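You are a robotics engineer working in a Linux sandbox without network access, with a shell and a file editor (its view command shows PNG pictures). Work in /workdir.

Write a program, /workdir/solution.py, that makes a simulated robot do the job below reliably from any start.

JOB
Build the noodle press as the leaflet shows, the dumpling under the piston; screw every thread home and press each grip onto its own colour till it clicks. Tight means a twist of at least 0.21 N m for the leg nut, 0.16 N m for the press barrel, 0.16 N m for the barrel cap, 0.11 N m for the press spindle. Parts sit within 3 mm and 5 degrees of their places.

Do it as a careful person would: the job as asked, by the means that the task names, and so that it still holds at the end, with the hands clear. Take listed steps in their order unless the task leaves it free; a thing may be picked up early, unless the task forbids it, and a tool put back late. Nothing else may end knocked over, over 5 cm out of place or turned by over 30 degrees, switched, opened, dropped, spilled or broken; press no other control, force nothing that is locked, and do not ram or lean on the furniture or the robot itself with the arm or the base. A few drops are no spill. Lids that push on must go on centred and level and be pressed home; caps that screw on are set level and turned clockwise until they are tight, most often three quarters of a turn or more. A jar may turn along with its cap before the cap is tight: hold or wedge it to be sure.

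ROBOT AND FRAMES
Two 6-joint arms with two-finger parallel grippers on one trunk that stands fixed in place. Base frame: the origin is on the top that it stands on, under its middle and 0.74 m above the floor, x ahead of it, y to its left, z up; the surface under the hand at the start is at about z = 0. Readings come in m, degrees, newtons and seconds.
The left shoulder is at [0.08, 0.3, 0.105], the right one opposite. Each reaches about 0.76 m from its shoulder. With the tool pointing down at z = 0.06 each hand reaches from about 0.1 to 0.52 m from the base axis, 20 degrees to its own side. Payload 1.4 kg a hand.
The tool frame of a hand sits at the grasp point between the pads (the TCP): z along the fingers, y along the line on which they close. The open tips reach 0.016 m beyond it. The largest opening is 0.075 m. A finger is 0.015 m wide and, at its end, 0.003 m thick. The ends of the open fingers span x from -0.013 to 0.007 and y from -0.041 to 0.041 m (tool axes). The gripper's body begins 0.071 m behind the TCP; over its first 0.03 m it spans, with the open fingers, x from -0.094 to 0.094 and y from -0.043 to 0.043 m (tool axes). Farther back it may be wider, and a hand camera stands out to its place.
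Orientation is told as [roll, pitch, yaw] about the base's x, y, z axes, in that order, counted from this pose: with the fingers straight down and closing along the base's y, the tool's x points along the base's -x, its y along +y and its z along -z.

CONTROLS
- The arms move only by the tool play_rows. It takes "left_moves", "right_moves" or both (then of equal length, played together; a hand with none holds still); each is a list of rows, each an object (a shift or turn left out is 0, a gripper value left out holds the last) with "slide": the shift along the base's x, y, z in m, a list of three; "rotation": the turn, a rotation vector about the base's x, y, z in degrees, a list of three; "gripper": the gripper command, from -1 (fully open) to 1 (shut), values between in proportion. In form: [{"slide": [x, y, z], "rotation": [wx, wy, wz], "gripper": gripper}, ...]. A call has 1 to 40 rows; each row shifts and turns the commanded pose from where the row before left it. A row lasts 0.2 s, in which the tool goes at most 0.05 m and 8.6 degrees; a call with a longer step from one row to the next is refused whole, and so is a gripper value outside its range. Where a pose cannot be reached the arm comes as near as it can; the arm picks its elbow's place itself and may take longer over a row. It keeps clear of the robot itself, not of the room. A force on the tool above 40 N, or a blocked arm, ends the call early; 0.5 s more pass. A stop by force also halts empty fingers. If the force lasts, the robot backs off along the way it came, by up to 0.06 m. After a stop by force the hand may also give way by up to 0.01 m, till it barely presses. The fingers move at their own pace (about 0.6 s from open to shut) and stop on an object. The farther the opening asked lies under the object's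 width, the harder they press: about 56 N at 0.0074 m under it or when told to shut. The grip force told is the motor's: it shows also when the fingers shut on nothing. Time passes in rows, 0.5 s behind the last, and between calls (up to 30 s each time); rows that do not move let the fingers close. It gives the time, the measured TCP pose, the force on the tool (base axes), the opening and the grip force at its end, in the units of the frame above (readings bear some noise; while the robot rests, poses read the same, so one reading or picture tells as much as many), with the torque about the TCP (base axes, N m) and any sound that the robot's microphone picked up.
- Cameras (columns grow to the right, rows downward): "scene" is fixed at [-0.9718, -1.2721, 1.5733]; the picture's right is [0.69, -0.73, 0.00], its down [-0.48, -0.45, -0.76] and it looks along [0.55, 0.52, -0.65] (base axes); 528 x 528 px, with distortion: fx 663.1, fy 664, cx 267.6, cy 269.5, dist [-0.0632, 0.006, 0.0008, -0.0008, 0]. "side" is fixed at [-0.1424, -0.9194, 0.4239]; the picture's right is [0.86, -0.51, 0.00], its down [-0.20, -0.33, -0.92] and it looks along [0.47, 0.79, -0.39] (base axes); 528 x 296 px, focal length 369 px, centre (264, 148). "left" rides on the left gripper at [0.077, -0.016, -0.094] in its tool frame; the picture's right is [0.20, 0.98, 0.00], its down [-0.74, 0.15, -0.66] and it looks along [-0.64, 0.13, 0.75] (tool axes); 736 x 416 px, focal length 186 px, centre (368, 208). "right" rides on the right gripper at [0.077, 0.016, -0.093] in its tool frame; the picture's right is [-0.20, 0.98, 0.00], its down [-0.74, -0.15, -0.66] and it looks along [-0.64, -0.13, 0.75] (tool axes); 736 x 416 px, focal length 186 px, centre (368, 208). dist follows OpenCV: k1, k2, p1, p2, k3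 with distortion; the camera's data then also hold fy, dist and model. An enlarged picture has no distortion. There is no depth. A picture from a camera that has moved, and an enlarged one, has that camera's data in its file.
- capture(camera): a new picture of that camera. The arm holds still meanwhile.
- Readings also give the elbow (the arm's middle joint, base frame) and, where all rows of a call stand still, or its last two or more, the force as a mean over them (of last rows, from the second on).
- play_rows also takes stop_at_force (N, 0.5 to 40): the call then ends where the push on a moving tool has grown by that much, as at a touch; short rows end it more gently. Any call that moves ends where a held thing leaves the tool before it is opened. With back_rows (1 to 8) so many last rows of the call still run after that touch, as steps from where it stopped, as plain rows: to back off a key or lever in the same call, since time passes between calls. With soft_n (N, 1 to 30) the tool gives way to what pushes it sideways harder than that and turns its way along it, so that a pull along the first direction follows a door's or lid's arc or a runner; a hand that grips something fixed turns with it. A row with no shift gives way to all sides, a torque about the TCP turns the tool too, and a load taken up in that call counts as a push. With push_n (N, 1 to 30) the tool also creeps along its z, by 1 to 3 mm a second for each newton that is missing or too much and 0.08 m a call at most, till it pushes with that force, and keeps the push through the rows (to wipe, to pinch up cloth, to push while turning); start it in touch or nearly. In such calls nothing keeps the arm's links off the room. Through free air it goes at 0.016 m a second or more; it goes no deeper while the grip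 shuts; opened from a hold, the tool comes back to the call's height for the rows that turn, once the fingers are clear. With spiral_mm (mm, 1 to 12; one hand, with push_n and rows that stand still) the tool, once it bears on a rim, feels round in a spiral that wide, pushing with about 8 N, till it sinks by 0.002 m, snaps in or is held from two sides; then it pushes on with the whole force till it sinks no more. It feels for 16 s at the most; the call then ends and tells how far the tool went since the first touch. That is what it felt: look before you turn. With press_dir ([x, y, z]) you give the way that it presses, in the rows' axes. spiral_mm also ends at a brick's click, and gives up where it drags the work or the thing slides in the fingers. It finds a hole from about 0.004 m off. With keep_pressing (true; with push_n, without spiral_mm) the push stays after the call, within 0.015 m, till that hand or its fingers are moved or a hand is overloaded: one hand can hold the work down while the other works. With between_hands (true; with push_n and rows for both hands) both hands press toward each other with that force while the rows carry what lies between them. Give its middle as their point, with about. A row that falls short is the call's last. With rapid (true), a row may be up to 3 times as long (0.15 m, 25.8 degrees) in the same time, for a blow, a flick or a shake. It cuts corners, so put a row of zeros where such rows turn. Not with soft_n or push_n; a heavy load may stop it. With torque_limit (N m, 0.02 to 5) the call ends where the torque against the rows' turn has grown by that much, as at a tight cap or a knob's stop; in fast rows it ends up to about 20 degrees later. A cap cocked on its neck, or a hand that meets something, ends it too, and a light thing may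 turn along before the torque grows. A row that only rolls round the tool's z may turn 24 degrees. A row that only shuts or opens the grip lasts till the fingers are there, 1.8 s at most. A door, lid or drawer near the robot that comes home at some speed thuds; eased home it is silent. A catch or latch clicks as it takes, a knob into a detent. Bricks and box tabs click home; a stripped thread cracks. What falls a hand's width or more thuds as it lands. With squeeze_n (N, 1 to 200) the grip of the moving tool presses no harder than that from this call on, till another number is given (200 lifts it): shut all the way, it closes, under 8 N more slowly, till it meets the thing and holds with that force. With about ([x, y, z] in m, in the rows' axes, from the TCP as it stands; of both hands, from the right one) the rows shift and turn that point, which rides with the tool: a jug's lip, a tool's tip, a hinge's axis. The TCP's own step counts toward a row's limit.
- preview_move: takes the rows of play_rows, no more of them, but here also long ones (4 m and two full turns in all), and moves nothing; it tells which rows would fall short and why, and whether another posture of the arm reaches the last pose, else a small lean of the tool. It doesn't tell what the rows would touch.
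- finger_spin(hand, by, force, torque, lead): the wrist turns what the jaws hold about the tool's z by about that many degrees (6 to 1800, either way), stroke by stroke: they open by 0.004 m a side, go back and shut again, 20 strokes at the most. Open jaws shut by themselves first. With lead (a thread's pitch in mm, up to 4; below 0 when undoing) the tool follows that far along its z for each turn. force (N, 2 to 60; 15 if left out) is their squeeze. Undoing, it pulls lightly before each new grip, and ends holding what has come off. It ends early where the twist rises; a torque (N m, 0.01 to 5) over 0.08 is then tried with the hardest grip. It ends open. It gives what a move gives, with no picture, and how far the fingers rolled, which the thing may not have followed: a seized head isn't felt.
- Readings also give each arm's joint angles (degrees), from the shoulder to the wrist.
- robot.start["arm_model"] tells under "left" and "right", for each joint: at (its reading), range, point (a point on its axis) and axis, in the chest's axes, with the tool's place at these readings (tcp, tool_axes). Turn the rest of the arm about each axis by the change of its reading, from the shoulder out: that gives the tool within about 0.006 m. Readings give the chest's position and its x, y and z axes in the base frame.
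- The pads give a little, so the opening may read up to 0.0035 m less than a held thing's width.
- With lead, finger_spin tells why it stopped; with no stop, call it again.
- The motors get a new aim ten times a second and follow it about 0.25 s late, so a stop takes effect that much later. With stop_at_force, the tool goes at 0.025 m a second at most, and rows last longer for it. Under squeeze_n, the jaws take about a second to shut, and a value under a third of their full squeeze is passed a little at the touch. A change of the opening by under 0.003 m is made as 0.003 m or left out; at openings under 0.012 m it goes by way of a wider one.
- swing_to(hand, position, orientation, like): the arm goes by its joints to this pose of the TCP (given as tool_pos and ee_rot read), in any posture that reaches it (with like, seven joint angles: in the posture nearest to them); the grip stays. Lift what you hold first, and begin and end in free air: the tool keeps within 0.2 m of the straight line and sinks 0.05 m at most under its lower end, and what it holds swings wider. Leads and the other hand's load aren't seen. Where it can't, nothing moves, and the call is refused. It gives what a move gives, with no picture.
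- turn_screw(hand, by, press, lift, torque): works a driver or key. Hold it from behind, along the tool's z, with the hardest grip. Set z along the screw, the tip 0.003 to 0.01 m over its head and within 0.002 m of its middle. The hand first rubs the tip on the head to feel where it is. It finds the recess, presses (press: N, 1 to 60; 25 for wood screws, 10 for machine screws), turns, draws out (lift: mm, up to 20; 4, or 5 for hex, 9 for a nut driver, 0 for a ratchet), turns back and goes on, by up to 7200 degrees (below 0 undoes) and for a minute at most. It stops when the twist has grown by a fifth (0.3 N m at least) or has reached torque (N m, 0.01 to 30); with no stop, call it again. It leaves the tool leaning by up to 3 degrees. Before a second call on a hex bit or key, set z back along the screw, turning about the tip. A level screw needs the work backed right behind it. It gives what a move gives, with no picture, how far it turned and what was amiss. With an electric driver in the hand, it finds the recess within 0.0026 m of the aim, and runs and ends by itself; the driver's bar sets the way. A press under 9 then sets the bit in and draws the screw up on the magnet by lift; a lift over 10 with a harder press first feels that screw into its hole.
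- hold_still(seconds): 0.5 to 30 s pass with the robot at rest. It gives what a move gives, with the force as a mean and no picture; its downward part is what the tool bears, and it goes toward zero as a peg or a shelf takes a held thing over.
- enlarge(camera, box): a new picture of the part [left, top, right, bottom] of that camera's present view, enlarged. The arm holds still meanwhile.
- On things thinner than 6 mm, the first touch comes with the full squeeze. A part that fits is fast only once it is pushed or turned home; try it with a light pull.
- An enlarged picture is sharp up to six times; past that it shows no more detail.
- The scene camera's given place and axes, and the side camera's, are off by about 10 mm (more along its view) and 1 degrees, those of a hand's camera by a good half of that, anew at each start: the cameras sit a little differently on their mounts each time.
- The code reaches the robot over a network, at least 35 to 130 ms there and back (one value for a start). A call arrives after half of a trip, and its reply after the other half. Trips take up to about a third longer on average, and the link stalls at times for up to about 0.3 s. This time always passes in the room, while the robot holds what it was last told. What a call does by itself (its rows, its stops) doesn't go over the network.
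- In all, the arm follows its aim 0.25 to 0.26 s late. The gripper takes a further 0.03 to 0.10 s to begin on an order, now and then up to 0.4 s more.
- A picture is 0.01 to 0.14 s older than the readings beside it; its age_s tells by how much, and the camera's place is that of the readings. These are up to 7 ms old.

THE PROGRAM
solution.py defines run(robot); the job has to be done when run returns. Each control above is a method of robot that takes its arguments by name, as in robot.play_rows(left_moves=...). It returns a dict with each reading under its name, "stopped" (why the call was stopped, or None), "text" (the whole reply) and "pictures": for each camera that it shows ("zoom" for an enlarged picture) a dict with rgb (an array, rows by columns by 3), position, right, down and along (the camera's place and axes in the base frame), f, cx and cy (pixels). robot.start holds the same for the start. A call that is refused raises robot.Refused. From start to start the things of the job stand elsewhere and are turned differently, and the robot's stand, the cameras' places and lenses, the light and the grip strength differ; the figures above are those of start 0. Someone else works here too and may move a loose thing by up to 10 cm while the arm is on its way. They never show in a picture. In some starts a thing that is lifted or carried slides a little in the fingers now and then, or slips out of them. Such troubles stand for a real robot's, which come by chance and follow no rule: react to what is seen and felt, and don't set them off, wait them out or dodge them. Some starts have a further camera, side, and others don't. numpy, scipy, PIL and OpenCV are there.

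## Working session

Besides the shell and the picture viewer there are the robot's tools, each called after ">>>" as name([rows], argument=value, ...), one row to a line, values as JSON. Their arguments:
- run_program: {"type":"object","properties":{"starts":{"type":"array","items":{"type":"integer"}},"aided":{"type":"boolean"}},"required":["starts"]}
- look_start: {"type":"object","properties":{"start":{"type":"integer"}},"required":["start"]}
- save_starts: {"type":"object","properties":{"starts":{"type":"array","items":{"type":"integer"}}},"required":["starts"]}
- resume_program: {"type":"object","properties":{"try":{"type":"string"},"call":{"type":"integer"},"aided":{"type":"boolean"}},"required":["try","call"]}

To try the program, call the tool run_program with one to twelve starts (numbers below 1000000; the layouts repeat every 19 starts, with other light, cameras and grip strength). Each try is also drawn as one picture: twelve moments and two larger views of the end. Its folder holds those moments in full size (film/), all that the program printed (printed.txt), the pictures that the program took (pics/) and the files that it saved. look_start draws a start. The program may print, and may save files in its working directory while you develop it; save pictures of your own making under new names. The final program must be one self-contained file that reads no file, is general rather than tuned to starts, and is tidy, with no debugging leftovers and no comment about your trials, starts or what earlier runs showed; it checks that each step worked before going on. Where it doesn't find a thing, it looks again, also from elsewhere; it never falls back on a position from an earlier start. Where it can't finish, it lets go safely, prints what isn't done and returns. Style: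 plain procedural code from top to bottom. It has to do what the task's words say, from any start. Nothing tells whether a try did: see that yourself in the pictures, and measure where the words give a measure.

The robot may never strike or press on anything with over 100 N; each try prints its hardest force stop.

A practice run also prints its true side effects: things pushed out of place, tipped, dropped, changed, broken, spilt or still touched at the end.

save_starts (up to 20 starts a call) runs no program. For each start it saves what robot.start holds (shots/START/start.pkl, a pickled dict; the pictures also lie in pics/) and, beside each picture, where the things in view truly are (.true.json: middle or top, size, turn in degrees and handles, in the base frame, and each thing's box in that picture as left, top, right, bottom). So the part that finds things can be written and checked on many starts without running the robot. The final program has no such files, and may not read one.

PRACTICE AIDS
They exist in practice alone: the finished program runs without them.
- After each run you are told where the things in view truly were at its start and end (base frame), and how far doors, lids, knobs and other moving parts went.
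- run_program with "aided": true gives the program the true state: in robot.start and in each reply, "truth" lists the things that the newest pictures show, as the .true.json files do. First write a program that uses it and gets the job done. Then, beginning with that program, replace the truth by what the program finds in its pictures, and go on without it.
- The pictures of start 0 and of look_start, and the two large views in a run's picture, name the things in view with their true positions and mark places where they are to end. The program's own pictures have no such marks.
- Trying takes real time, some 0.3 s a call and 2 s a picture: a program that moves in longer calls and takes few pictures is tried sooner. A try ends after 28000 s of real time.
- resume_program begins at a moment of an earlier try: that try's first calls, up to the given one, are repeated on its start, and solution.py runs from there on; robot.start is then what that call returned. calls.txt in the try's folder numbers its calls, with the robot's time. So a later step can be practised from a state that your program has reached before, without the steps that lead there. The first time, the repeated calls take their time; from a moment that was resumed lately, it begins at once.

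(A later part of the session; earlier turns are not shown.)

```bash
cd /workdir && cat src/p7_handling.py src/p8_fitting.py
```

```text
# ---------------------------------------------------------------- taking and setting down

PAD = np.array([0, 0, 9 * MM])
OPENING = 14 * MM
BULK = hand_balls(0.02)[::2]
GRASPS = {  # pads' place (x, y) and heights on the part, width, directions, side tilt, dislike
    "dish": [((0, 50), (19,), 2, (0,), -33, 0)],
    "leg": [((0, 0), (52, 60), 14, (0,), 0, 0)],
    "plate": [((0, 0), (18.5, 21), 62, range(0, 120, 15), 0, 0), ((0, 52), (9, 11), 26, (90, 270), 0, 1)],
    "nut": [((0, 0), (10.5, 12), 27, (0,), 0, 0)],
    "die": [((0, 0), (15, 17), 54, (0,), 0, 0)],
    "barrel": [((0, 0), (36, 48, 62), 55, (0,), 0, 0)],
    "dumpling": [((0, 0), (21, 25), 42, (0,), 0, 0)],
    "piston": [((0, 0), (23,), 16, (0,), 0, 0)],
    "cap": [((0, 0), (22, 24), 31, (0,), 0, 0), ((0, 0), (10,), 62, (0,), 0, 0.3)],
    "spindle": [((0, 0), (56,), 16, (0, 180), 0, 0)],
}
GIRTHS = {  # the heights and widths at which a part that is tipped over can be held from any side
    "leg": ((52, 14),), "nut": ((9, 27),), "die": ((7.5, 54),), "barrel": ((48, 55),), "dumpling": ((18, 42),),
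    "piston": ((5, 48), (22, 16)), "cap": ((6.5, 62), (20, 31)), "spindle": ((28, 12),),
    "red grip": ((16, 20.6),), "green grip": ((16, 20.6),)}


def grasps_of(entries):
    """The tool's poses in the part's frame, the widths between the pads, and how little each is liked."""
    tools, widths, dislikes = [], [], []
    tilts = np.arange(-30, 70, 7.5)
    for place, heights, width, yaws, side_tilt, dislike in entries:
        for rank, height in enumerate(heights):
            for yaw in yaws:
                tools.append(pose(np.array([*place, height]) * MM) @ spin(2, yaw * DEG) @ spin(0, side_tilt * DEG)
                             @ spin(1, -tilts * DEG) @ DOWNWARD @ pose(-PAD))
                widths.append(np.full(len(tilts), width * MM))
                dislikes.append(dislike + 0.3 * rank + np.abs(tilts) / 60)
    return np.concatenate(tools), np.concatenate(widths), np.concatenate(dislikes)


def grasps_all_round(name):
    """The same for a part that is tipped over."""
    tools, widths, dislikes = [], [], []
    tilts = np.arange(-180, 180, 7.5)
    for height, width in GIRTHS[kind_of(name)]:
        for yaw in (90, 270) if name == "spindle" else (0,):
            for shy in (0, 2.5, 5):
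                tools.append(raised(height * MM) @ spin(2, yaw * DEG) @ spin(1, -tilts * DEG) @ raised(shy * MM) @ DOWNWARD @ pose(-PAD))
                widths.append(np.full(len(tilts), width * MM))
                dislikes.append(shy / 8 + np.abs(tilts - 60) / 120)
    return np.concatenate(tools), np.concatenate(widths), np.concatenate(dislikes)


def likenesses(name):
    """The turns that leave a part as it was."""
    turns = spin(2, np.arange(0, 360, 360 / (SHAPES[kind_of(name)]["repeats"] or 24)) * DEG)
    return np.concatenate([turns, turns @ raised(36 * MM) @ DOWNWARD]) if name == "dumpling" else turns


def strain(side, tools):
    """How awkward tool poses are for an arm; infinite where it can't take them."""
    joints = joints_for(side, tools)
    room, reach = joint_room(joints), length(tools[..., :2, 3] - ROOT[side][:2])
    cost = np.exp(-np.maximum(room, 0) / (8 * DEG)) + 0.25 * joints[..., 5] ** 2 + 0.8 * joints[..., 4] ** 2
    lowest = (tools[..., 2, :3] @ BULK[:, :3].T + tools[..., 2, 3:] - BULK[:, 3]).min(axis=-1)
    return np.where((room > 1.5 * DEG) & (lowest > -3 * MM), cost + (np.maximum(reach - 0.35, 0) / 0.12) ** 2, np.inf)


def drawn_back(tools, distance):
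    return tools @ raised(-distance)


def back_off_distance(name, grasp):
    """How far the open hand has to go back along its fingers to be clear of the part."""
    return np.clip(0.028 - apply(inverse(grasp), parts[name]["corners"])[:, 2].min(), 0.035, 0.07)


def path_cost(side, tools):
    """The strain of the worst of the poses along the first axis."""
    return strain(side, tools).max(axis=0)


def open_gap(width):
    return min(width + OPENING, WIDEST)


def lift_of(name):
    return 0.04 if belief["parent"][name] else 0.025


def pick_poses(name, tools):
    return np.array([tools, drawn_back(tools, 0.025), drawn_back(tools, 0.05), raised(lift_of(name)) @ tools])


def place_poses(tools, frames, rise, sweep):
    """The tool where it sets a part down, as it then draws back or turns the part, and where it came from."""
    after = [frames @ spin(2, -share * sweep) @ inverse(frames) @ tools if sweep else drawn_back(tools, 0.04 * share)
             for share in (0.5, 1)]
    return np.array([tools, *after, raised(rise) @ tools])


def crowding(side, paths, gap, skip=()):
    """What each path (the poses along the first axis) costs for lack of room; infinite where the arm would touch."""
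    room = clearance(side, joints_for(side, paths), gap, skip=skip)
    return np.where(room.min(axis=0) > 0.7 * MM, np.exp(-room.min(axis=0) / (1.5 * MM)) + np.exp(-room[-1] / (8 * MM)), np.inf)


def plan_move(name, goals, rise, sweep=0.0, sides=SIDES):
    """The cheapest arm and grasp, as a tool pose in the part's frame, that takes the part to one of the goals."""
    upright = lean(where(name) @ likenesses(name)).min() < 25 * DEG and lean(goals).min() < 25 * DEG
    all_round = kind_of(name) in GIRTHS and not (upright and kind_of(name) in GRASPS)
    grasps, widths, dislikes = grasps_all_round(name) if all_round else grasps_of(GRASPS[kind_of(name)])
    dislikes += rig["unrest"] * chance.random(len(dislikes))
    turned_grasps = likenesses(name)[None] @ grasps[:, None]
    picks = pick_poses(name, where(name) @ turned_grasps)
    places = place_poses(goals[None] @ grasps[:, None], goals[None], rise, sweep)
    best = {"cost": np.inf}
    for side in sides:
        pick_costs, place_costs = 0.5 * path_cost(side, picks), path_cost(side, places)
        pick_costs += rig["unrest"] * (chance.random(pick_costs.shape[1]) + chance.random())
        bounds = pick_costs.min(axis=1) + place_costs.min(axis=1) + dislikes
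        for number in np.argsort(bounds):
            if not bounds[number] < best["cost"] - 0.3:
                break
            gap, ways = open_gap(widths[number]), np.argsort(place_costs[number])[:12]
            pick_costs[number] += crowding(side, picks[:3, number], gap)
            if pick_costs[number].min() == np.inf:
                continue
            place_cost = (place_costs[number, ways] + crowding(side, places[:, number, ways], gap, [name])).min()
            costs = pick_costs[number] + place_cost + dislikes[number]
            for way in np.argsort(costs):
                if costs[way] < best["cost"] and permitted(side, picks[2::-1, number, way], gap + 4 * MM):
                    best = {"side": side, "grasp": turned_grasps[number, way], "width": widths[number],
                            "cost": costs[way], "placing": place_cost + dislikes[number]}
    return best if best["cost"] < np.inf else None


def settle(side, tool, near=0.5 * MM):
    """Brings the tool to a true pose close by, making up for the joints' friction."""
    for _ in range(3):
        miss = twist_of(inverse(where(side)) @ tool)
        if length(miss[:3]) < near and length(miss[3:]) < near / 0.08:
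            return
        play(side, joints_for(side, tool), 0.5, rest=0)


def inspect(side, *names, around=None):
    """Fits the named parts, and others that show, in a close-up; tells how well the named ones matched."""
    picture = close_up(side, np.vstack([corners_of(name) for name in names]) if around is None else around, 1.5)
    matches = track_all(picture, names) if picture else {}
    return [matches.get(name) or 0.0 for name in names]


def grip_part(side, name, plan):
    set_gap(side, 0, squeeze_n=4.5 if name == "dumpling" else 200)
    if abs(arms[side]["gap"] - plan["width"] + (6 if name == "dumpling" else 1.5) * MM) > 4 * MM:
        doubt(name, spread(3, 1, 1, 3))
        raise Trouble("the fingers did not close on it")
    doubt(name, np.array([0.5 * MM, 2 * MM, 0.5 * MM, 1.5 * DEG, 1 * DEG, 2 * DEG]), plan["grasp"][:3, :3])
    attach(name, side)
    parts[name] = SHAPES.get("squeezed " + name, parts[name])
    arms[side]["held width"] = arms[side]["gap"]


def approach(name, plan):
    """Brings the open hand before the part and makes sure that the part is still there."""
    side, grasp = plan["side"], plan["grasp"]
    back = back_off_distance(name, grasp)
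    park(OTHER[side])
    set_gap(side, open_gap(plan["width"]), squeeze_n=200)
    while back > 0.02 and strain(side, drawn_back(where(name) @ grasp, back)) == np.inf:
        back -= 0.005
    if not travel(side, joints_for(side, drawn_back(where(name) @ grasp, back))):
        raise Trouble("the way to it is blocked")
    look_round(side, LOOSE_PARTS)
    if name in parts and inspect(side, name)[0] < 0.4:
        lose(name)
    if name not in parts or length(miss_of(side, drawn_back(where(name) @ grasp, back))[:3]) > 0.02:
        raise Trouble("it is no longer where it was")
    if not permitted(side, pick_poses(name, where(name) @ grasp)[2::-1], open_gap(plan["width"])):
        raise Trouble("the hand would come too near the robot's body")
    settle(side, drawn_back(where(name) @ grasp, back), 1.5 * MM)


def take(name, plan):
    """Picks the part up as planned."""
    side, grasp, lift = plan["side"], plan["grasp"], lift_of(name)
    approach(name, plan)
    if slide_to(side, drawn_back(where(name) @ grasp, 0.008), 0.4):
        raise Trouble("the hand met something")
    inspect(side, name)
    slide_to(side, where(name) @ grasp, 0.3)
    settle(side, where(name) @ grasp, 0.8 * MM)
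    grip_part(side, name, plan)
    inspect(side, name)
    lifted = raised(lift) @ where(side)
    slide_to(side, lifted if permitted(side, lifted[None], arms[side]["gap"]) else drawn_back(where(side), 0.045), 0.3)
    doubt(name, spread(0.3, 0.3, 0.7, 0.7))
    inspect(side, name)


def hover(side, name, goals, rise, sweep=0.0):
    """Carries the held part to that height over the best of the goals and tells which."""
    places = place_poses(tool_for(name, goals), goals, rise, sweep)
    costs = path_cost(side, places)
    ways = np.argsort(costs)[:12]
    room = clearance(side, joints_for(side, places[:, ways]), arms[side]["gap"] + 0.006).min(axis=0)
    costs = np.where(room > -1.5 * MM, costs[ways] + np.exp(-room / (1.5 * MM)), np.inf)
    if costs.min() == np.inf or not travel(side, joints_for(side, places[-1, ways[costs.argmin()]])):
        raise Trouble("its place can't be reached with this grasp")
    doubt(name, spread(0.2, 0.2, 0.5, 0.5))
    return ways[costs.argmin()]


def tool_for(name, frame):
    """The tool's pose that puts the held part at this one."""
    return frame @ inverse(belief["value"][name])


def miss_of(name, frame):
    """What the part lacks of being at this pose, along and about the pose's axes."""
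    return twist_of(inverse(frame) @ where(name))


def let_go(side, name, holder):
    """Opens the hand; the part stays with the holder, or on the table."""
    attach(name, holder)
    parts[name] = SHAPES[kind_of(name)]
    set_gap(side, min(arms[side]["gap"] + 0.012, WIDEST), squeeze_n=200)


def draw_back(side, back=0.04):
    """Takes the hand back along its fingers, and on till it has room."""
    while back > 0.005 and strain(side, drawn_back(where(side), back)) == np.inf:
        back -= 0.005
    slide_to(side, drawn_back(where(side), back), 0.5, rest=0)
    get_clear(side)


def lower(side, name, frame):
    """Lowers the held part till it is at that pose or sits on something."""
    for _ in range(10):
        above = (where(name) - frame)[2, 3]
        step = min(above + 1.2 * MM, 6 * MM)
        slide_to(side, raised(-step) @ where(side), 0.1, rest=0)
        if above < 4 * MM or above - (where(name) - frame)[2, 3] < 0.3 * step:
            return


def withdraw(side):
    """Takes a hand away from whatever it is near."""
    if held_by(side):
        slide_to(side, raised(0.02) @ where(side), 0.3)
        get_clear(side)
    elif room_at(side, arms[side]["joints"][None])[0] < 0.7 * TRAVEL_ROOM or arms[side]["grip"] > 2:
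        set_gap(side, min(arms[side]["gap"] + 0.012, WIDEST), squeeze_n=200)
        draw_back(side)


def free_places(name, sides):
    """Bare places on the table for the part, those that are handiest for these arms first."""
    cells = np.stack(np.meshgrid(np.arange(0.06, 0.44, 0.02), np.arange(-0.6, 0.6, 0.02), 0), axis=-1).reshape(-1, 3)
    room = np.min([distance_to(model, apply(inverse(where(other)), cells + 0.005 * UP))
                   for other, model in parts.items() if other != name], axis=0)
    room = np.minimum(room, length(cells - where("base")[:3, 3]) - 0.125) - parts[name]["radius"]
    on_mat = (length(cells[:, None] - rig["mat"]) < parts[name]["radius"] + 0.012).sum(axis=1) > 2
    reaches = np.array([length((cells - ROOT[side])[:, :2]) for side in sides])
    costs = np.square(np.maximum(reaches - 0.26, 0.2 - reaches).clip(0) / 0.12).sum(axis=0) + 2 * np.exp(-room / 0.025)
    costs += chance.uniform(0, 0.3, len(cells))
    usable = np.flatnonzero((room > 0.015) & ~on_mat)
    return cells[usable[np.argsort(costs[usable])]]


def set_down(side, name, frames):
    """Sets the held part down on the table at the best of these poses."""
    frame = frames[hover(side, name, frames, 0.02)]
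    inspect(side, name)
    slide_to(side, tool_for(name, raised(5 * MM) @ frame), 0.3, rest=0)
    lower(side, name, frame)
    let_go(side, name, None)
    draw_back(side)
    believe(name, pose((where(name) - frame)[:3, 3] * [1, 1, 0]) @ frame, FIXED)
    doubt(name, spread(2.5, 0.3, 0.3, 3), frame[:3, :3].T)
    inspect(side, name)


# ---------------------------------------------------------------- putting parts in

ENTRIES = {
    # heights over the seat in mm at which the part meets its mouth and at which the hand has taken it far enough,
    # the radius of the fit (below 0 if the part has the hole), and the tilt in degrees with which it is worked in
    "dish": (3.5, 0, 40, 0),
    "leg": (22, 0, 9.9, 15),
    "plate": (25.6, 0, -4.75, 0),
    "nut": (15.6, 7, -4, 12),
    "die": (7, 0, 27, 6),
    "barrel": (7, 5.6, -31, 6),
    "dumpling": (75, 66, 21, 0),
    "piston": (39, 23, 24, 7),
    "cap": (10, 8, -28, 6),
    "spindle": (26, 10, 6, 12),
    "red grip": (17.3, 4, -3.8, 12),
    "green grip": (17.3, 4, -3.8, 12),
}


def move_part(side, name, frames, pace=0.5):
    """Takes the held part through these poses."""
    frames = np.concatenate([where(name)[None], np.reshape(frames, (-1, 4, 4))])
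    fine = np.concatenate([between(a, b, np.linspace(0, 1, 7)[1:]) for a, b in zip(frames, frames[1:])])
    return play(side, joints_for(side, tool_for(name, fine)), pace, rest=0)


def tipped(name, mouth, azimuth, shift, height, share=1.0):
    """The part over its mouth, tipped toward the azimuth, its lowest point that far past the wall and that high."""
    radius, tilt = ENTRIES[kind_of(name)][2:]
    toe = pose([abs(radius) * MM, 0, 0])
    return (mouth @ spin(2, azimuth) @ pose([np.sign(radius) * shift, 0, height]) @ toe @ spin(1, share * tilt * DEG)
            @ inverse(toe) @ spin(2, -azimuth))


def tip_in(side, name, mouth, azimuth):
    """Dips one edge of the part past the rim, slides it against the wall and stands the part up."""
    radius, tilt = ENTRIES[kind_of(name)][2:]
    aside, dip = min(3.5, 0.5 * abs(radius)) * MM, min(2.2, abs(radius) * tilt * DEG) * MM
    for height in (7 * MM, 4 * MM, 1.5 * MM, -dip):
        move_part(side, name, tipped(name, mouth, azimuth, -aside, height))
    pressed = tipped(name, mouth, azimuth, 6 * MM, -dip)
    move_part(side, name, pressed, 0.08)
    lag = pose((where(name) - pressed)[:3, 3] * [1, 1, 0])
    move_part(side, name, lag @ np.array([tipped(name, mouth, azimuth, 5 * MM, -dip - 2.5 * MM, 0), mouth @ raised(-5 * MM)]), 0.3)


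def tipping_ways(side, name, mouth):
    """The azimuths toward which the part can be tipped, the easiest first."""
    azimuths = np.arange(45, 405, 90 if kind_of(name) == "leg" else 30) * DEG
    tools = tool_for(name, np.array([[tipped(name, mouth, one, shift, -2 * MM) for one in azimuths] for shift in (-4 * MM, 6 * MM)]))
    costs = path_cost(side, tools)
    room = clearance(side, joints_for(side, tools[0]), arms[side]["gap"])
    return [azimuths[index] for index in np.argsort(costs) if costs[index] < np.inf and room[index] > -0.5 * MM]


def enter(side, name, holder, seat):
    """Works the held part into the mouth over its seat; tells whether it went in."""
    height, enough, _, tilt = ENTRIES[kind_of(name)]
    shallow = height - enough < 3.2
    for attempt in range(10):
        look_at_fit(side, name, holder, seat)
        mouth = where(holder) @ seat @ raised(height * MM) @ pose([*chance.normal(size=2) * min(attempt, 4) * 0.2 * MM, 0])
        ways = tipping_ways(side, name, mouth) if tilt and not (shallow and attempt % 2 == 0) else []
        if ways:
            tip_in(side, name, mouth, ways[attempt // (1 + shallow) % min(len(ways), 4)])
        else:
            for above in (6, 3.5, 1.5, -4.5):
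                move_part(side, name, mouth @ raised(above * MM), 0.5 if above > 0 else 0.05)
        if shallow:
            look_at_fit(side, name, holder, seat)
        miss = miss_of(name, where(holder) @ seat @ raised(height * MM))
        if miss[2] < -3 * MM or shallow and miss[2] < 0 and length(miss[:2]) < 1.3 * MM:
            return True
        move_part(side, name, mouth @ raised(8 * MM), 0.2)
    return False


def look_at_fit(side, name, holder, seat):
    around = np.vstack([corners_of(name), apply(where(holder) @ seat, parts[name]["corners"])])
    return min(inspect(side, holder, name, around=around))
```

```bash
cd /workdir && cat src/p9_screwing.py src/pa_job.py
```

```text
# ---------------------------------------------------------------- screwing

THREADS = {  # pitch in mm, the twist in N m that has to be read for the thread to be surely tight, grasps for turning
    "nut": (1.25, 0.5, [((0, 0), (12,), 27, (0,), 0, 0)]),
    "barrel": (2, 0.42, [((0, 0), (36,), 55, (0,), 0, 0)]),
    "cap": (2, 0.42, [((0, 0), (3,), 62, (0,), 0, 0)]),
    "spindle": (4, 0.33, [((0, 0), (56,), 16.5, (0, 180), tilt, abs(tilt) / 60) for tilt in range(-45, 50, 15)]),
}
STROKE_STEP = 5 * DEG


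def pitch_of(name):
    """How far the part sinks as it is turned by one radian."""
    return THREADS[kind_of(name)][0] * MM / (2 * np.pi)


def sweeps_of(free):
    """How far clockwise a stroke can go from each step of a full turn, given at which steps the hand is free."""
    sweeps, count = np.zeros(free.shape), free.shape[-1]
    for index in range(2 * count - 1, -1, -1):
        sweeps[..., index % count] = free[..., index % count] * (sweeps[..., (index + 1) % count] + STROKE_STEP)
    return sweeps - STROKE_STEP


def joints_round(side, name, grasps):
    return joints_for(side, where(name) @ spin(2, -np.arange(0, 2 * np.pi, STROKE_STEP)) @ grasps[..., None, :, :])


def free_sweeps(side, name, grasp, gap):
    joints = joints_round(side, name, grasp)
    return sweeps_of((joint_room(joints) > 4 * DEG) & (clearance(side, joints, gap, skip=[name]) > 0))


def plan_stroke(side, name):
    """The grasp, in the part's frame, from which the hand can turn the part farthest."""
    grasps, widths, dislikes = grasps_of(THREADS[kind_of(name)][2])
    starts = slice(1 if parts[name]["repeats"] else None)
    if name == "spindle":
        balls = moved_balls(grasps, hand_balls(widths[0] + 4 * MM))
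        rooms = distance_to(parts[name], balls[..., :3].reshape(-1, 3)).reshape(len(grasps), -1) - balls[..., 3]
        dislikes = dislikes + 9 * (rooms.min(axis=1) < 0.5 * MM)
    bounds = sweeps_of(joint_room(joints_round(side, name, grasps)) > 4 * DEG)[:, starts].max(axis=1) - 0.3 * dislikes
    best = {"worth": -np.inf}
    for number in np.argsort(-bounds)[:12]:
        if bounds[number] > best["worth"]:
            sweeps = free_sweeps(side, name, grasps[number], open_gap(widths[number]))[starts]
            plan = {"grasp": spin(2, -sweeps.argmax() * STROKE_STEP) @ grasps[number], "width": widths[number],
                    "sweep": sweeps.max(), "worth": sweeps.max() - 0.3 * dislikes[number]}
            best = max(best, plan, key=lambda one: one["worth"])
    return best


def wind(side, name, angle, pace, **options):
    """Turns the part clockwise along its thread; tells how far it went and why it was stopped, if it was."""
    frame, tool, joints = where(name), where(side), arms[side]["joints"]
    angles = np.linspace(0, angle, 3 + int(abs(angle) / STROKE_STEP))[1:]
    tools = frame @ raised(-angles * pitch_of(name)) @ spin(2, -angles) @ inverse(frame) @ tool
    stopped = play(side, joints_for(side, tools), pace, rest=0, **options)
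    rough = (joints - arms[side]["joints"])[[0, 5]].sum()
    done = rough - heading(spin(2, rough) @ where(side) @ inverse(tool))
    if belief["parent"][name] != side:
        belief["value"][name] = belief["value"][name] @ raised(-done * pitch_of(name)) @ spin(2, -done)
        doubt(name, spread(0.05, 0.3, 0.1, 4))
    return done, stopped


def swing_back(side, name, plan):
    """Opens the hand and takes it to the stroke's start: round the part if that way is free."""
    here, gap, start = inverse(where(name)) @ where(side), open_gap(plan["width"]), where(name) @ plan["grasp"]
    angle = heading(plan["grasp"] @ inverse(here)) % (2 * np.pi)
    angle -= 2 * np.pi * (angle > 300 * DEG)
    shares = np.linspace(0, 1, 3 + int(abs(angle) / STROKE_STEP))[1:]
    joints = joints_for(side, where(name) @ spin(2, shares * angle) @ between(here, spin(2, -angle) @ plan["grasp"], shares))
    smooth = np.abs(np.diff(joints, axis=0)).max() < 25 * DEG
    if smooth and clearance(side, joints, gap)[len(joints) // 8:].min() > -0.5 * MM:
        stopped = play(side, joints, 2.4, rest=0, gap=gap, squeeze_n=200)
    else:
        set_gap(side, max(gap, arms[side]["gap"]), squeeze_n=200)
        get_clear(side)
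        set_gap(side, gap)
        stopped = not come_to(side, start)
    if stopped:
        raise Trouble("the hand could not get round it")
    miss = miss_of(side, start)
    if abs(miss[2]) > 1.5 * MM or length(miss[:2]) > 3 * MM:
        settle(side, start, 1.5 * MM)


def tighten(side, name, plan):
    """Turns the seated part on in small steps, with the hardest grip; tells whether the twist was reached."""
    set_gap(side, 0, squeeze_n=200)
    turned_by = 0.0
    while turned_by < min(plan["sweep"], 50 * DEG):
        done, stopped = wind(side, name, 5 * DEG, 0.3)
        turned_by += max(done, 2 * DEG)
        if stopped or arms[side]["twist"] > THREADS[kind_of(name)][1]:
            return not stopped
    return False


def note_coaxial(name, holder, seat):
    """Takes in that the part is on its seat's axis, at whatever height and turn."""
    here = inverse(where(holder) @ seat) @ where(name)
    constrain(name, holder, seat @ raised(here[2, 3]) @ spin(2, heading(here)), spread(0.3, 100, 0.5, 100))


def height_in_thread(side, name, holder, seat):
    """Looks at the part and tells how far it is above its seat."""
    inspect(side, holder, name, around=corners_of(name))
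    miss = miss_of(name, where(holder) @ seat)
    if length(miss[:2]) > 2.5 * MM or lean(inverse(where(holder) @ seat) @ where(name)) > 4 * DEG:
        raise Trouble("it does not sit in its thread")
    note_coaxial(name, holder, seat)
    return miss[2]


def screw_home(side, name, holder, seat):
    """Turns a part that sits in its thread, stroke by stroke, till it is seated and tight."""
    travel_left = ENTRIES[kind_of(name)][1] * MM / pitch_of(name) + 4 * np.pi
    stopped = None
    for stroke in range(60):
        if stroke % 2 == 0 or stopped or name == "spindle":
            height = height_in_thread(side, name, holder, seat)
        plan = plan_stroke(side, name)
        if plan["worth"] < 5 * DEG or travel_left < 0:
            break
        swing_back(side, name, plan)
        if stopped and height < (25 if name == "spindle" else 2.5) * MM:
            if tighten(side, name, plan):
                return
            stopped, travel_left = None, travel_left - np.pi
            continue
        squeeze = np.clip(0.54 / plan["width"], 9, 20)
        done, stopped = wind(side, name, plan["sweep"], 2.4, gap=0, squeeze_n=squeeze, torque_limit=0.13)
        travel_left -= max(done, np.pi / 2)
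        if stopped:
            set_gap(side, open_gap(plan["width"]), squeeze_n=200)
    raise Trouble("it did not come tight")


# ---------------------------------------------------------------- the job

STEPS = (  # the leaflet's order: each part, what it goes on, and its seat's height there in mm
    ("dish", "base", 14), ("leg 1", "base", 14), ("leg 2", "base", 14), ("leg 3", "base", 14), ("plate", "base", 84.4),
    ("nut 1", "leg 1", 80.4), ("nut 2", "leg 2", 80.4), ("nut 3", "leg 3", 80.4), ("die", "plate", 10),
    ("barrel", "plate", 10), ("dumpling", "barrel", 3), ("piston", "barrel", 39), ("cap", "barrel", 68),
    ("spindle", "cap", 1), ("red grip", "spindle", 62), ("green grip", "spindle", 62))
HANDY = 1.7


def seats_of(name, height):
    """The poses in its holder's frame at which the part is in place."""
    if "grip" in name:
        return pose([PIN_X[name.split()[0]] * MM, 0, height * MM]) @ likenesses(name)
    if "leg" not in name:
        return raised(height * MM) @ likenesses("nut" if name in ("spindle", "dumpling") else name)
    sockets = spin(2, LEG_ANGLES) @ pose([0.08, 0, height * MM])
    taken = [belief["value"][other][:2, 3] for other in rig["done"] if "leg" in other]
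    return np.concatenate([socket @ likenesses(name) for socket in sockets
                           if all(length(socket[:2, 3] - place) > 0.03 for place in taken)])


def seat_under(name, holder, seats):
    """The seat on which the part sits, or in whose thread; None if it is elsewhere."""
    offsets = inverse(where(holder) @ seats) @ where(name)
    best = np.argmin(length(offsets[:, :3, 3]) + 0.01 * np.abs(heading(offsets)))
    centred = length(offsets[best, :2, 3]) < (4 if name in ("dish", "dumpling") else 2.5) * MM
    entered = offsets[best, 2, 3] < (ENTRIES[kind_of(name)][0] + 0.5 if kind_of(name) in THREADS else 2.5) * MM
    return seats[best] if centred and entered and lean(offsets[best]) < 5 * DEG else None


def goals_of(name, holder, seats):
    """Where the hand has to take the part, from how far above it comes, and how far it then has to turn it."""
    mouth, release = ENTRIES[kind_of(name)][:2]
    sweep = {"nut": 30, "barrel": 60, "cap": 60, "spindle": 90}.get(kind_of(name), 0) * DEG
    return where(holder) @ seats @ raised(release * MM), (mouth - release + 12) * MM, sweep


def plan_from(name, frame, goals):
    """The plan to take the part to the goals, if it lay at this pose."""
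    value, parent = belief["value"][name], belief["parent"][name]
    belief["value"][name], belief["parent"][name] = frame, None
    plan = plan_move(name, *goals)
    belief["value"][name], belief["parent"][name] = value, parent
    return plan


def nearest_arm(point):
    return "left" if point[1] > 0 else "right"


def plan_shift(name, goals, limit):
    """A plan, with its poses, to set the part down where it can be taken on to the goals more handily."""
    places = free_places(name, [nearest_arm(middle_of(name)), nearest_arm(middle_of("base"))])
    fallen = lean(where(name) @ likenesses(name)).min() > 25 * DEG
    usual = [frame for _, frame in resting_poses(name, False)]
    lying = [raised(3 * MM) @ frame for tip, frame in resting_poses(name, fallen) if 80 < tip < 100]
    for number, place in enumerate(places[:60:2]):
        rests = lying if lying and number % 3 else usual
        frame = pose(place) @ rests[chance.integers(len(rests))]
        onward = plan_from(name, frame, goals)
        if onward and onward["placing"] < min(limit, HANDY + 0.1 * number):
            frames = frame @ likenesses(name)
            plan = plan_move(name, frames, 0.02)
            if plan:
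                return plan, frames
    return None, None


def bring(name, holder, seats):
    """Gets the part into a hand and over one of its seats; tells the arm and that seat."""
    plan = plan_move(name, *goals_of(name, holder, seats))
    if plan is None or plan["placing"] > HANDY:
        shift, frames = plan_shift(name, goals_of(name, holder, seats), plan["placing"] - 0.7 if plan else np.inf)
        if shift:
            take(name, shift)
            set_down(shift["side"], name, frames)
            plan = plan_move(name, *goals_of(name, holder, seats))
    if plan is None:
        raise Trouble("no grasp was found")
    take(name, plan)
    return plan["side"], seats[hover(plan["side"], name, *goals_of(name, holder, seats))]


def press_home(side):
    """Presses the held grip down its pin, harder each time, till it clicks."""
    for force in (12, 20, 28, 34):
        if not rig["clicked"]:
            push(side, -UP, force, 2.4)


def put_in(name, holder, seats):
    """Takes the part as far into its place as the hand can, and lets go; tells the arm."""
    side, seat = bring(name, holder, seats)
    rig["clicked"] = False
    if not enter(side, name, holder, seat):
        raise Trouble("it did not go in")
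    lower(side, name, where(holder) @ seat @ raised(ENTRIES[kind_of(name)][1] * MM))
    if "grip" in name:
        press_home(side)
    let_go(side, name, holder)
    doubt("base", spread(0.4, 0, 0, 0.2))
    if name in ("dumpling", "piston"):
        believe(name, seat, spread(1, 2, 2, 1), holder)
    else:
        doubt(name, spread(1, 1, 1, 2))
    if kind_of(name) not in THREADS:
        draw_back(side)
        inspect(side, name)
    return side


def find(name):
    """Looks for a part that is not where it was."""
    rig["floor"] = 0.1
    found = explore([name], rig["last seen"].get(name, where("base"))[:3, 3] * [1, 1, 0], 0.15, fallen=True)
    rig["floor"] = 0.0
    if not found:
        raise Trouble("it was not found")


def recover():
    """Frees both hands after a step that went wrong."""
    for side in SIDES:
        withdraw(side)
        for name in held_by(side):
            places = free_places(name, [side])[:30:3]
            set_down(side, name, np.concatenate([pose(place) @ resting_poses(name, False)[0][1] @ likenesses(name) for place in places]))


def install(name, holder, height):
    """Does one step of the leaflet, trying again after any trouble; tells whether it is done."""
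    for attempt in range(10):
        rig["unrest"] = 0.4 * attempt
        try:
            if attempt:
                recover()
            if name not in parts:
                find(name)
            seats, side = seats_of(name, height), nearest_arm(middle_of("base"))
            if seat_under(name, holder, seats) is None:
                side = put_in(name, holder, seats)
            seat = seat_under(name, holder, seats)
            if seat is None:
                raise Trouble("it does not sit in its place")
            if kind_of(name) in THREADS:
                screw_home(side, name, holder, seat)
                withdraw(side)
            rig["done"].append(name)
            return True
        except Trouble as trouble:
            print(f"{name}: {trouble}")
    return False


def leave():
    """Sets down what is still held and takes both hands away from the press."""
    for _ in range(3):
        try:
            recover()
            if all([park(side) for side in SIDES]):
                return
        except Trouble as trouble:
            print(f"leaving: {trouble}")


def run(robot):
    wake(robot)
    try:
        take_stock()
        for step in STEPS:
            if not install(*step):
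                break
    except Trouble as trouble:
        print(trouble)
    leave()
    missing = [name for name, _, _ in STEPS if name not in rig["done"]]
    print("Not done: " + ", ".join(missing) if missing else "The press is built.")
```

```bash
cd /workdir && cat src/p6_finding.py
```

```text
# ---------------------------------------------------------------- looking and finding

LOOSE_PARTS = ("base", "rack", "plate", "dish", "barrel", "cap", "die", "piston", "dumpling",
               "nut 1", "nut 2", "nut 3", "red grip", "green grip")
TIPS = {  # by how many degrees a part is tipped as it usually rests on the table, and as it may after a fall
    "dish": (0, 180), "leg": (90,), "plate": (0, 180), "nut": (0, 90, 180), "die": (0, 90, 180), "barrel": (0, 98, 180),
    "dumpling": (0, 90), "piston": (0, 90, 129), "cap": (0, 90, 138, 180), "spindle": (90,),
    "red grip": (90, 0, 180), "green grip": (90, 0, 180)}
FIRST_LOOKS = ((38, 0.24, 0.21, 14, 0), (0, 0.24, 0.21, 14, 0), (60, 0.19, 0.17, 6, 15), (20, 0.33, 0.2, 16, 50))
WIDE = {"f": 186, "centre": np.array([367.5, 207.5]), "size": np.array([736, 416])}
LEAFLET_PLACES = np.stack(np.meshgrid(np.arange(0.42, 0.66, 0.008), np.arange(-0.5, 0.5, 0.008), 0), axis=-1).reshape(-1, 3)


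def photograph(side):
    shot = order("capture", camera=side)["pictures"][side]
    if "table" not in arms[side]:
        arms[side]["table"] = table_colour(side, shot)
    return prepare(side, shot)


def close_up(side, points, margin=1.25):
    """An enlarged picture that holds these world points; None where they are out of view."""
    seen = apply(inverse(where(side + " camera")), points)
    pixels = np.clip(pixels_of(WIDE, seen[seen[:, 2] > 0.02]), -40, WIDE["size"] + 40)
    if not inside(WIDE, pixels).any():
        return None
    low, high = pixels.min(axis=0), pixels.max(axis=0)
    half = WIDE["size"] / 2 * np.clip(margin * ((high - low) / WIDE["size"]).max(), 1 / 6, 0.9)
    centre = np.clip((low + high) / 2, half, WIDE["size"] - half)
    box = [int(value) for value in np.r_[centre - half, centre + half]]
    return prepare(side, order("enlarge", camera=side, box=box)["pictures"]["zoom"])


def corners_of(name):
    return apply(where(name), parts[name]["corners"])


def ground_under(side, f, centre, pixels, height=0.0):
    """Where the rays through these pixels meet a level plane; far away for those that don't."""
    camera = where(side + " camera")
    rays = np.concatenate([(pixels - centre) / f, np.ones(pixels.shape[:-1] + (1,))], axis=-1) @ camera[:3, :3].T
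    return camera[:3, 3] + rays * (camera[2, 3] - height) / np.maximum(-rays[..., 2:], 0.05)


def in_work_area(points):
    return (points[..., 0] > -0.1) & (points[..., 0] < 0.68) & (np.abs(points[..., 1]) < 0.8)


def coarse_pixels(rgb):
    rows, columns = np.mgrid[2:rgb.shape[0]:4, 2:rgb.shape[1]:4]
    return np.dstack([columns, rows])


def table_colour(side, shot):
    pixels = coarse_pixels(shot["rgb"]).reshape(-1, 2)
    ground = ground_under(side, shot["f"], np.array([shot["cx"], shot["cy"]]), pixels)
    colours = hues(shot["rgb"])[pixels[:, 1], pixels[:, 0]]
    colours = colours[(ground[:, 0] > 0.1) & (ground[:, 0] < 0.45) & (np.abs(ground[:, 1]) < 0.45)]
    return np.median(colours[colours[:, 2] > np.percentile(colours[:, 2], 90) - 0.6], axis=0)


def open_view(picture, skip=()):
    """The pixels that show neither the robot nor a known part."""
    side, pixels = picture["side"], coarse_pixels(picture["rgb"])
    ground = ground_under(side, picture["f"], picture["centre"], pixels.reshape(-1, 2), -0.002)
    eye = where(side + " camera")[:3, 3]
    covered = hidden_by_robot(side, eye, ground) | hidden_by_parts(eye, ground, skip)
    covered = cv2.resize(covered.reshape(pixels.shape[:2]).astype(np.uint8), picture["size"], interpolation=cv2.INTER_NEAREST)
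    return cv2.dilate(covered, np.ones((5, 5))) == 0


def silhouette(model, frame, picture):
    mask = np.zeros(picture["size"][::-1], np.uint8)
    seen = inverse(where(picture["side"] + " camera")) @ frame
    for hull in model["hulls"]:
        pixels = np.clip(pixels_of(picture, apply(seen, hull)), -4000, 4000)
        cv2.fillConvexPoly(mask, cv2.convexHull((pixels * 4).astype(np.int32)), 1, shift=2)
    return mask


def resting_poses(name, fallen):
    """The ways in which a part can lie on a level top, with the middle of the part over the origin."""
    model, poses = SHAPES[kind_of(name)], []
    for tip in TIPS.get(kind_of(name), (0,))[:None if fallen else 1]:
        frame = spin(0, tip * DEG) @ pose(-model["middle"])
        frame = raised(-apply(frame, model["corners"])[:, 2].min()) @ frame
        period = 360 if tip % 180 else 360 / model["repeats"] if model["repeats"] else 1
        poses += [(tip, spin(2, yaw * DEG) @ frame) for yaw in np.arange(0, period, 15)]
    return poses


def match_blob(name, picture, blob, view, fallen):
    """How well the part's outline can cover a blob of pixels, and the pose at which it does."""
    model, side = SHAPES[kind_of(name)], picture["side"]
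    moments = cv2.moments(blob, True)
    middle = np.array([moments["m10"], moments["m01"]]) / moments["m00"]
    best = (0.0, None, 0)
    for tip, frame in resting_poses(name, fallen):
        height = apply(frame, model["middle"])[2]
        ground = ground_under(side, picture["f"], picture["centre"], middle, height)
        frame, overlap = pose(ground - height * UP) @ frame, 0.0
        for _ in range(3):
            drawn = silhouette(model, frame, picture) & view
            own = cv2.moments(drawn, True)
            if not 0.4 < own["m00"] / moments["m00"] < 3:
                break
            shared = cv2.countNonZero(drawn & blob)
            overlap = shared / (own["m00"] + moments["m00"] - shared)
            best = max(best, (overlap, frame, tip), key=lambda one: one[0])
            own_middle = np.array([own["m10"], own["m01"]]) / own["m00"]
            frame = pose(ground - ground_under(side, picture["f"], picture["centre"], own_middle, height)) @ frame
    return best


def blobs_of(picture, colour, view):
    mask = picture["masks"]["warm" if colour == "red" else colour].astype(np.uint8) & view
    mask = cv2.morphologyEx(cv2.morphologyEx(mask, cv2.MORPH_CLOSE, np.ones((3, 3))), cv2.MORPH_OPEN, np.ones((3, 3)))
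    for contour in cv2.findContours(mask, cv2.RETR_EXTERNAL, cv2.CHAIN_APPROX_SIMPLE)[0]:
        ground = ground_under(picture["side"], picture["f"], picture["centre"], contour[:, 0].mean(axis=0), 0.015)
        near = length(ground - where(picture["side"] + " camera")[:3, 3]) < 0.6
        if cv2.contourArea(contour) > 25 and near and in_work_area(ground) and ("leaflet" in parts or ground[0] < 0.44):
            blob = cv2.drawContours(np.zeros_like(mask), [contour], 0, 1, -1) & view
            if picture["masks"][colour][blob > 0].mean() > 0.4:
                yield blob


def try_part(name, frame, tip, picture, fallen):
    """Fits a part that is not yet known, starting at a guessed pose, and leaves the belief as it was."""
    before = belief["cover"].copy()
    add_part(name, frame, FIXED)
    sideways = 3 + 40 * parts[name]["radius"] + deviations_of(name, picture["side"] + " camera")[:3].max() / MM
    uneven = (6, 6) if fallen else (1.5, 5) if name == "dumpling" else (0.05, 0.05)
    doubt(name, spread(sideways, *uneven, 7), frame[:3, :3].T)
    result = best_fit(name, picture, 2)
    result = result and result | {"name": name, "frame": frame, "loosened": belief["cover"]}
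    del parts[name]
    belief["cover"] = before
    return result


def adopt(results):
    """Takes in the best of the tried parts if it matches well enough."""
    best = max(filter(None, results), key=lambda result: result["match"], default=None)
    if not best or best["match"] < 0.55 or best["extent"] < 250:
        return False
    add_part(best["name"], best["frame"], FIXED)
    belief["cover"] = best["loosened"]
    absorb(*best["update"])
    return True


def spot_parts(picture, wanted, fallen=False):
    """Looks for these parts by colour and outline, and takes in those that a close-up bears out."""
    side = picture["side"]
    for colour in ("dark", "brown", "red", "brass", "green", "pale"):
        missing = [name for name in wanted if name not in parts and SHAPES[kind_of(name)]["colour"] == colour]
        view = open_view(picture).astype(np.uint8) if missing else None
        for blob in blobs_of(picture, colour, view) if missing else ():
            names = {kind_of(name): name for name in missing[::-1] if name not in parts}.values()
            guesses = [(name, *match_blob(name, picture, blob, view, fallen)) for name in names]
            guesses = [guess for guess in guesses if guess[1] > 0.45]
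            if not guesses:
                continue
            name, _, frame, _ = max(guesses, key=lambda guess: guess[1])
            zoomed = close_up(side, apply(frame, SHAPES[kind_of(name)]["corners"]), 1.5) or picture
            results = []
            for name, _, frame, tip in guesses:
                middle = pose(apply(frame, SHAPES[kind_of(name)]["middle"]))
                for yaw in (0, np.pi) if tip % 180 or name == "rack" else (0,):
                    results.append(try_part(name, middle @ spin(2, yaw) @ inverse(middle) @ frame, tip, zoomed, fallen))
            adopt(results)


def vote_for_leaflet(picture):
    """The leaflet stands where a sheet of its size is full of lines and has bare surroundings."""
    across, up = np.meshgrid(np.linspace(-0.235, 0.235, 17), np.linspace(-0.07, 1.07, 11))
    on_sheet = ((np.abs(across) < 0.21) & (up > 0) & (up < 1)).ravel()
    sheet = np.dstack([np.where(up > 0, 0.157, 0.3) * up, across, 0.266 * np.maximum(up, 0)]).reshape(-1, 3)
    seen = apply(inverse(where(picture["side"] + " camera")), LEAFLET_PLACES[:, None] + sheet)
    pixels = pixels_of(picture, seen)
    spots = spots_of(picture, pixels)
    busy = picture["distances"].min(axis=0)[spots] < 0.011 * picture["f"] / seen[..., 2]
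    shown = inside(picture, pixels) & open_view(picture)[spots]
    rig["votes"] = rig.get("votes", 0) + (shown * np.where(on_sheet, busy - 0.5, 0.4 - 1.2 * busy)).sum(axis=1)


def place_leaflet():
    if "leaflet" not in parts and np.max(rig.get("votes", 0)) > 100:
        add_part("leaflet", pose(LEAFLET_PLACES[np.argmax(rig["votes"])]), spread(6, 1, 0.5, 1))


def fill_rack(picture):
    """Finds the legs and the spindle in the rack, whichever way round the rack and the spindle's bar stand."""
    if "rack" not in parts or "spindle" in parts or rig.get("rack filled"):
        return
    zoomed = close_up(picture["side"], np.vstack([corners_of("rack"), corners_of("rack") + 0.08 * UP]), 1.1) or picture
    rack = belief["value"]["rack"]
    guesses = [(way, way @ pose([0, RACK_SLOTS[3] * MM, 6 * MM]) @ bar)
               for way in rack @ spin(2, np.array([0, np.pi])) for bar in spin(2, np.array([0, np.pi]))]
    scores = [pin_colours(zoomed, spindle) for _, spindle in guesses]
    if max(scores) > 1.0:
        way, spindle = guesses[np.argmax(scores)]
        believe("rack", way, spread(2, 0.05, 0.05, 1))
        add_part("spindle", inverse(way) @ spindle, spread(1, 0.2, 1, 2), "rack")
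        for number, y in enumerate(RACK_SLOTS[:3], 1):
            add_part(f"leg {number}", pose([0, y * MM, 6 * MM]), spread(1, 0.2, 0.3, 2), "rack")
        rig["rack filled"] = True
        track_all(zoomed, ["rack"])


def pin_colours(picture, spindle):
    """From 0 to 2: how much red and green shows where a spindle at this pose has its red and its green pin."""
    total = 0.0
    for colour, x in PIN_X.items():
        seen = apply(inverse(where(picture["side"] + " camera")) @ spindle, np.array([(x, 0, z) for z in range(62, 78)]) * MM)
        pixels = pixels_of(picture, seen)
        off = cv2.distanceTransform((~picture["masks"][colour]).astype(np.uint8), cv2.DIST_L2, 3)[spots_of(picture, pixels)]
        total += np.mean(inside(picture, pixels) & (off < 4 * MM * picture["f"] / seen[:, 2]))
    return total


def note_mat(picture):
    """Keeps the green places on the table in mind, so as to set nothing down on the mat."""
    pixels = coarse_pixels(picture["rgb"])[picture["masks"]["green"][2::4, 2::4] & open_view(picture)[2::4, 2::4]]
    ground = ground_under(picture["side"], picture["f"], picture["centre"], pixels)
    near = length(ground - where(picture["side"] + " camera")[:3, 3]) < 0.55
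    rig["mat"] = np.unique(np.vstack([rig["mat"], ground[near].round(2)]), axis=0)


def look_round(side, wanted, fallen=False):
    """One wide picture: corrects the belief and looks for what is missing."""
    picture = photograph(side)
    for name, match in track_all(picture).items():
        if match is not None and belief["parent"][name] is None and name not in ("base", "rack", "leaflet"):
            rig["misses"][name] = rig["misses"].get(name, 0) + 1 if match < 0.3 else 0
            if rig["misses"][name] > 1:
                rig["misses"][name] = 0
                lose(name)
    if "leaflet" not in parts:
        vote_for_leaflet(picture)
        place_leaflet()
    spot_parts(picture, wanted, fallen)
    fill_rack(picture)
    note_mat(picture)
    return picture


def posture(side, swing, reach, height, tilt, roll):
    """Joint readings for a tool swung inward, reaching out, tilted outward and rolled inward by so much."""
    inward = -DEG if side == "left" else DEG
    tool = pose(ROOT[side] * [1, 1, 0]) @ spin(2, swing * inward) @ pose([reach, 0, height])
    return joints_for(side, tool @ spin(1, -tilt * DEG) @ spin(2, roll * inward) @ DOWNWARD)


def park(side):
    """Swings an arm out of the other's way."""
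    home = posture(side, -60, 0.22, 0.24, 22, 0)
    return length(arms[side]["joints"] - home) < 6 * DEG or travel(side, home)


def viewpoints(side, target, distances, elevations=(35, 85)):
    """Joint readings, with room around the arm, at which its camera sees the target clear of its fingers."""
    def some(low, high):
        return chance.uniform(low, high, 5000)

    eyes = pose(target) @ spin(2, some(-np.pi, np.pi)) @ spin(1, (90 - some(*elevations)) * DEG) @ raised(some(*distances))
    cameras = eyes @ DOWNWARD @ spin(2, some(-np.pi, np.pi)) @ spin(0, -some(14, 28) * DEG) @ spin(1, some(-20, 20) * DEG)
    joints = joints_for(side, cameras @ inverse(belief["value"][side + " camera"]))
    joints = joints[joint_room(joints) > 4 * DEG][:300]
    return joints[room_at(side, joints) > TRAVEL_ROOM + 0.007]


def glimpse_base(side):
    """Takes the base for the dark blob that fits it best, as a rough first guess."""
    picture = photograph(side)
    view = open_view(picture).astype(np.uint8)
    guesses = [match_blob("base", picture, blob, view, False)[:2] for blob in blobs_of(picture, "dark", view)
               if blob.sum() > 1500]
    overlap, frame = max(guesses, key=lambda guess: guess[0], default=(0, None))
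    return frame if overlap > 0.6 else None


def find_base():
    """Looks about until it has the base in a close view, and tells which arm saw it."""
    for view in FIRST_LOOKS:
        for side in SIDES:
            park(OTHER[side])
            rough = glimpse_base(side) if travel(side, posture(side, *view)) else None
            if rough is None:
                continue
            side = "left" if rough[1, 3] > 0 else "right"
            park(OTHER[side])
            choices = viewpoints(side, rough[:3, 3], (0.24, 0.32), (50, 85))
            if not len(choices) or not travel(side, choices[np.argmin(length(choices[:, 4:]))]):
                continue
            rough = glimpse_base(side)
            if rough is not None:
                picture = close_up(side, apply(rough, SHAPES["base"]["corners"]), 1.3)
                results = [try_part("base", rough @ spin(2, yaw * DEG), 0, picture, False) for yaw in range(0, 120, 12)]
                if adopt(results):
                    return side
    raise Trouble("the base was not found")


def calibrate(side):
    """Learns an arm's errors by looking at the base from postures that differ as much as they can."""
    park(OTHER[side])
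    choices = np.vstack([viewpoints(side, middle_of("base"), (0.2, 0.42), (30, 85)) for _ in range(2)])
    choices = choices[(np.abs(choices[:, 4]) < 45 * DEG) & (np.abs(choices[:, 5]) < 95 * DEG)]
    seen = []
    for number in range(8):
        if not len(choices):
            break
        if number:
            apart = length(choices[:, None] - np.array(seen)).min(axis=1)
            index = np.argmin(np.abs(apart - 0.3 * number))
        else:
            index = np.argmin(length(choices - arms[side]["joints"]) if "table" in arms[side] else length(choices[:, 4:]))
        seen.append(choices[index])
        if travel(side, choices[index]):
            wide = photograph(side)
            zoomed = close_up(side, corners_of("base"), 1.2) or wide
            for picture in (wide, zoomed):
                if number == 0:
                    doubt_arm(side)
                    doubt("base", spread(40, 0, 0, 4) * (not arms[OTHER[side]].get("calibrated")))
                track("base", picture)
            vote_for_leaflet(wide)
    arms[side]["calibrated"] = True


def well_seen(side, joints, cells):
    """Which places on the table the camera sees near, steeply and clear of the fingers at these joint readings."""
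    cameras = true_chain(side, joints)[..., 6, :, :] @ belief["value"][side + " camera"]
    seen = apply(inverse(cameras), cells)
    pixels = pixels_of(WIDE, seen)
    clear = inside(WIDE, pixels, 25) & (pixels[..., 1] < 165 + 0.5 * np.maximum(np.abs(pixels[..., 0] - 368) - 110, 0))
    return clear * np.clip((cameras[..., 2:3, 3] / length(seen) - 0.45) / 0.25, 0, 1)


def explore(wanted, centre, reach, fallen=False):
    """Looks over the table, first within that reach of the centre, till all the wanted parts are found."""
    cells = np.stack(np.meshgrid(np.arange(-0.04, 0.66, 0.04), np.arange(-0.76, 0.78, 0.04), 0), axis=-1).reshape(-1, 3)
    worth = 1 / (1 + (length(cells - centre) / reach) ** 6)
    if "leaflet" in parts:
        worth *= distance_to(parts["leaflet"], apply(inverse(where("leaflet")), cells + 0.01 * UP)) > 0
    side = "left" if centre[1] > 0 else "right"
    for _ in range(40):
        if all(name in parts for name in wanted):
            return True
        crowd = (length(cells[:, None] - cells) < 0.12) @ worth * chance.uniform(0.7, 1, len(cells))
        target = cells[np.argmax(crowd * worth * np.where((cells[:, 1] > 0) == (side == "left"), 2, 1))]
        if abs(target[1]) > 0.06 or chance.random() < 0.3:
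            side = "left" if target[1] > 0 else "right"
        park(OTHER[side])
        choices = viewpoints(side, target, (0.2, 0.4), (40, 88))
        if len(choices):
            gains = well_seen(side, choices, cells) @ worth / (1 + 0.3 * length(choices - arms[side]["joints"]))
            if travel(side, choices[np.argmax(gains)]):
                look_round(side, [name for name in wanted if fallen or name in LOOSE_PARTS], fallen)
                eye = where(side + " camera")[:3, 3]
                worth *= 1 - 0.8 * well_seen(side, arms[side]["joints"], cells) * ~hidden_by_parts(eye, cells)
        worth[length(cells - target) < 0.06] *= 0.5
    return all(name in parts for name in wanted)


def wake(robot):
    """Takes the first readings and lifts both hands above everything that stands on the table."""
    rig.update({"robot": robot, "floor": 0.1, "unrest": 0.0, "done": [], "misses": {}, "last seen": {}, "mat": np.zeros((0, 3))})
    for side in SIDES:
        doubt_arm(side)
    note_reading(robot.start)
    add_part("pole", pose(-ROOT["left"]), FIXED, "left root")
    for number, side in enumerate(SIDES, 1):
        add_part(f"mount {number}", raised(-ROOT[side][2]), FIXED, side + " root")
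    for side in SIDES:
        swing = arms[side]["joints"][0] / DEG * (-1 if side == "left" else 1)
        play(side, joint_line(arms[side]["joints"], posture(side, swing, 0.3, 0.2, 15, 0))[1:])


def take_stock():
    """Calibrates both arms and finds every part."""
    side = find_base()
    calibrate(side)
    calibrate(OTHER[side])
    place_leaflet()
    explore(LOOSE_PARTS + ("spindle",), middle_of("base") + [0.05, 0, 0], 0.45)
    rig["floor"] = 0.0
```

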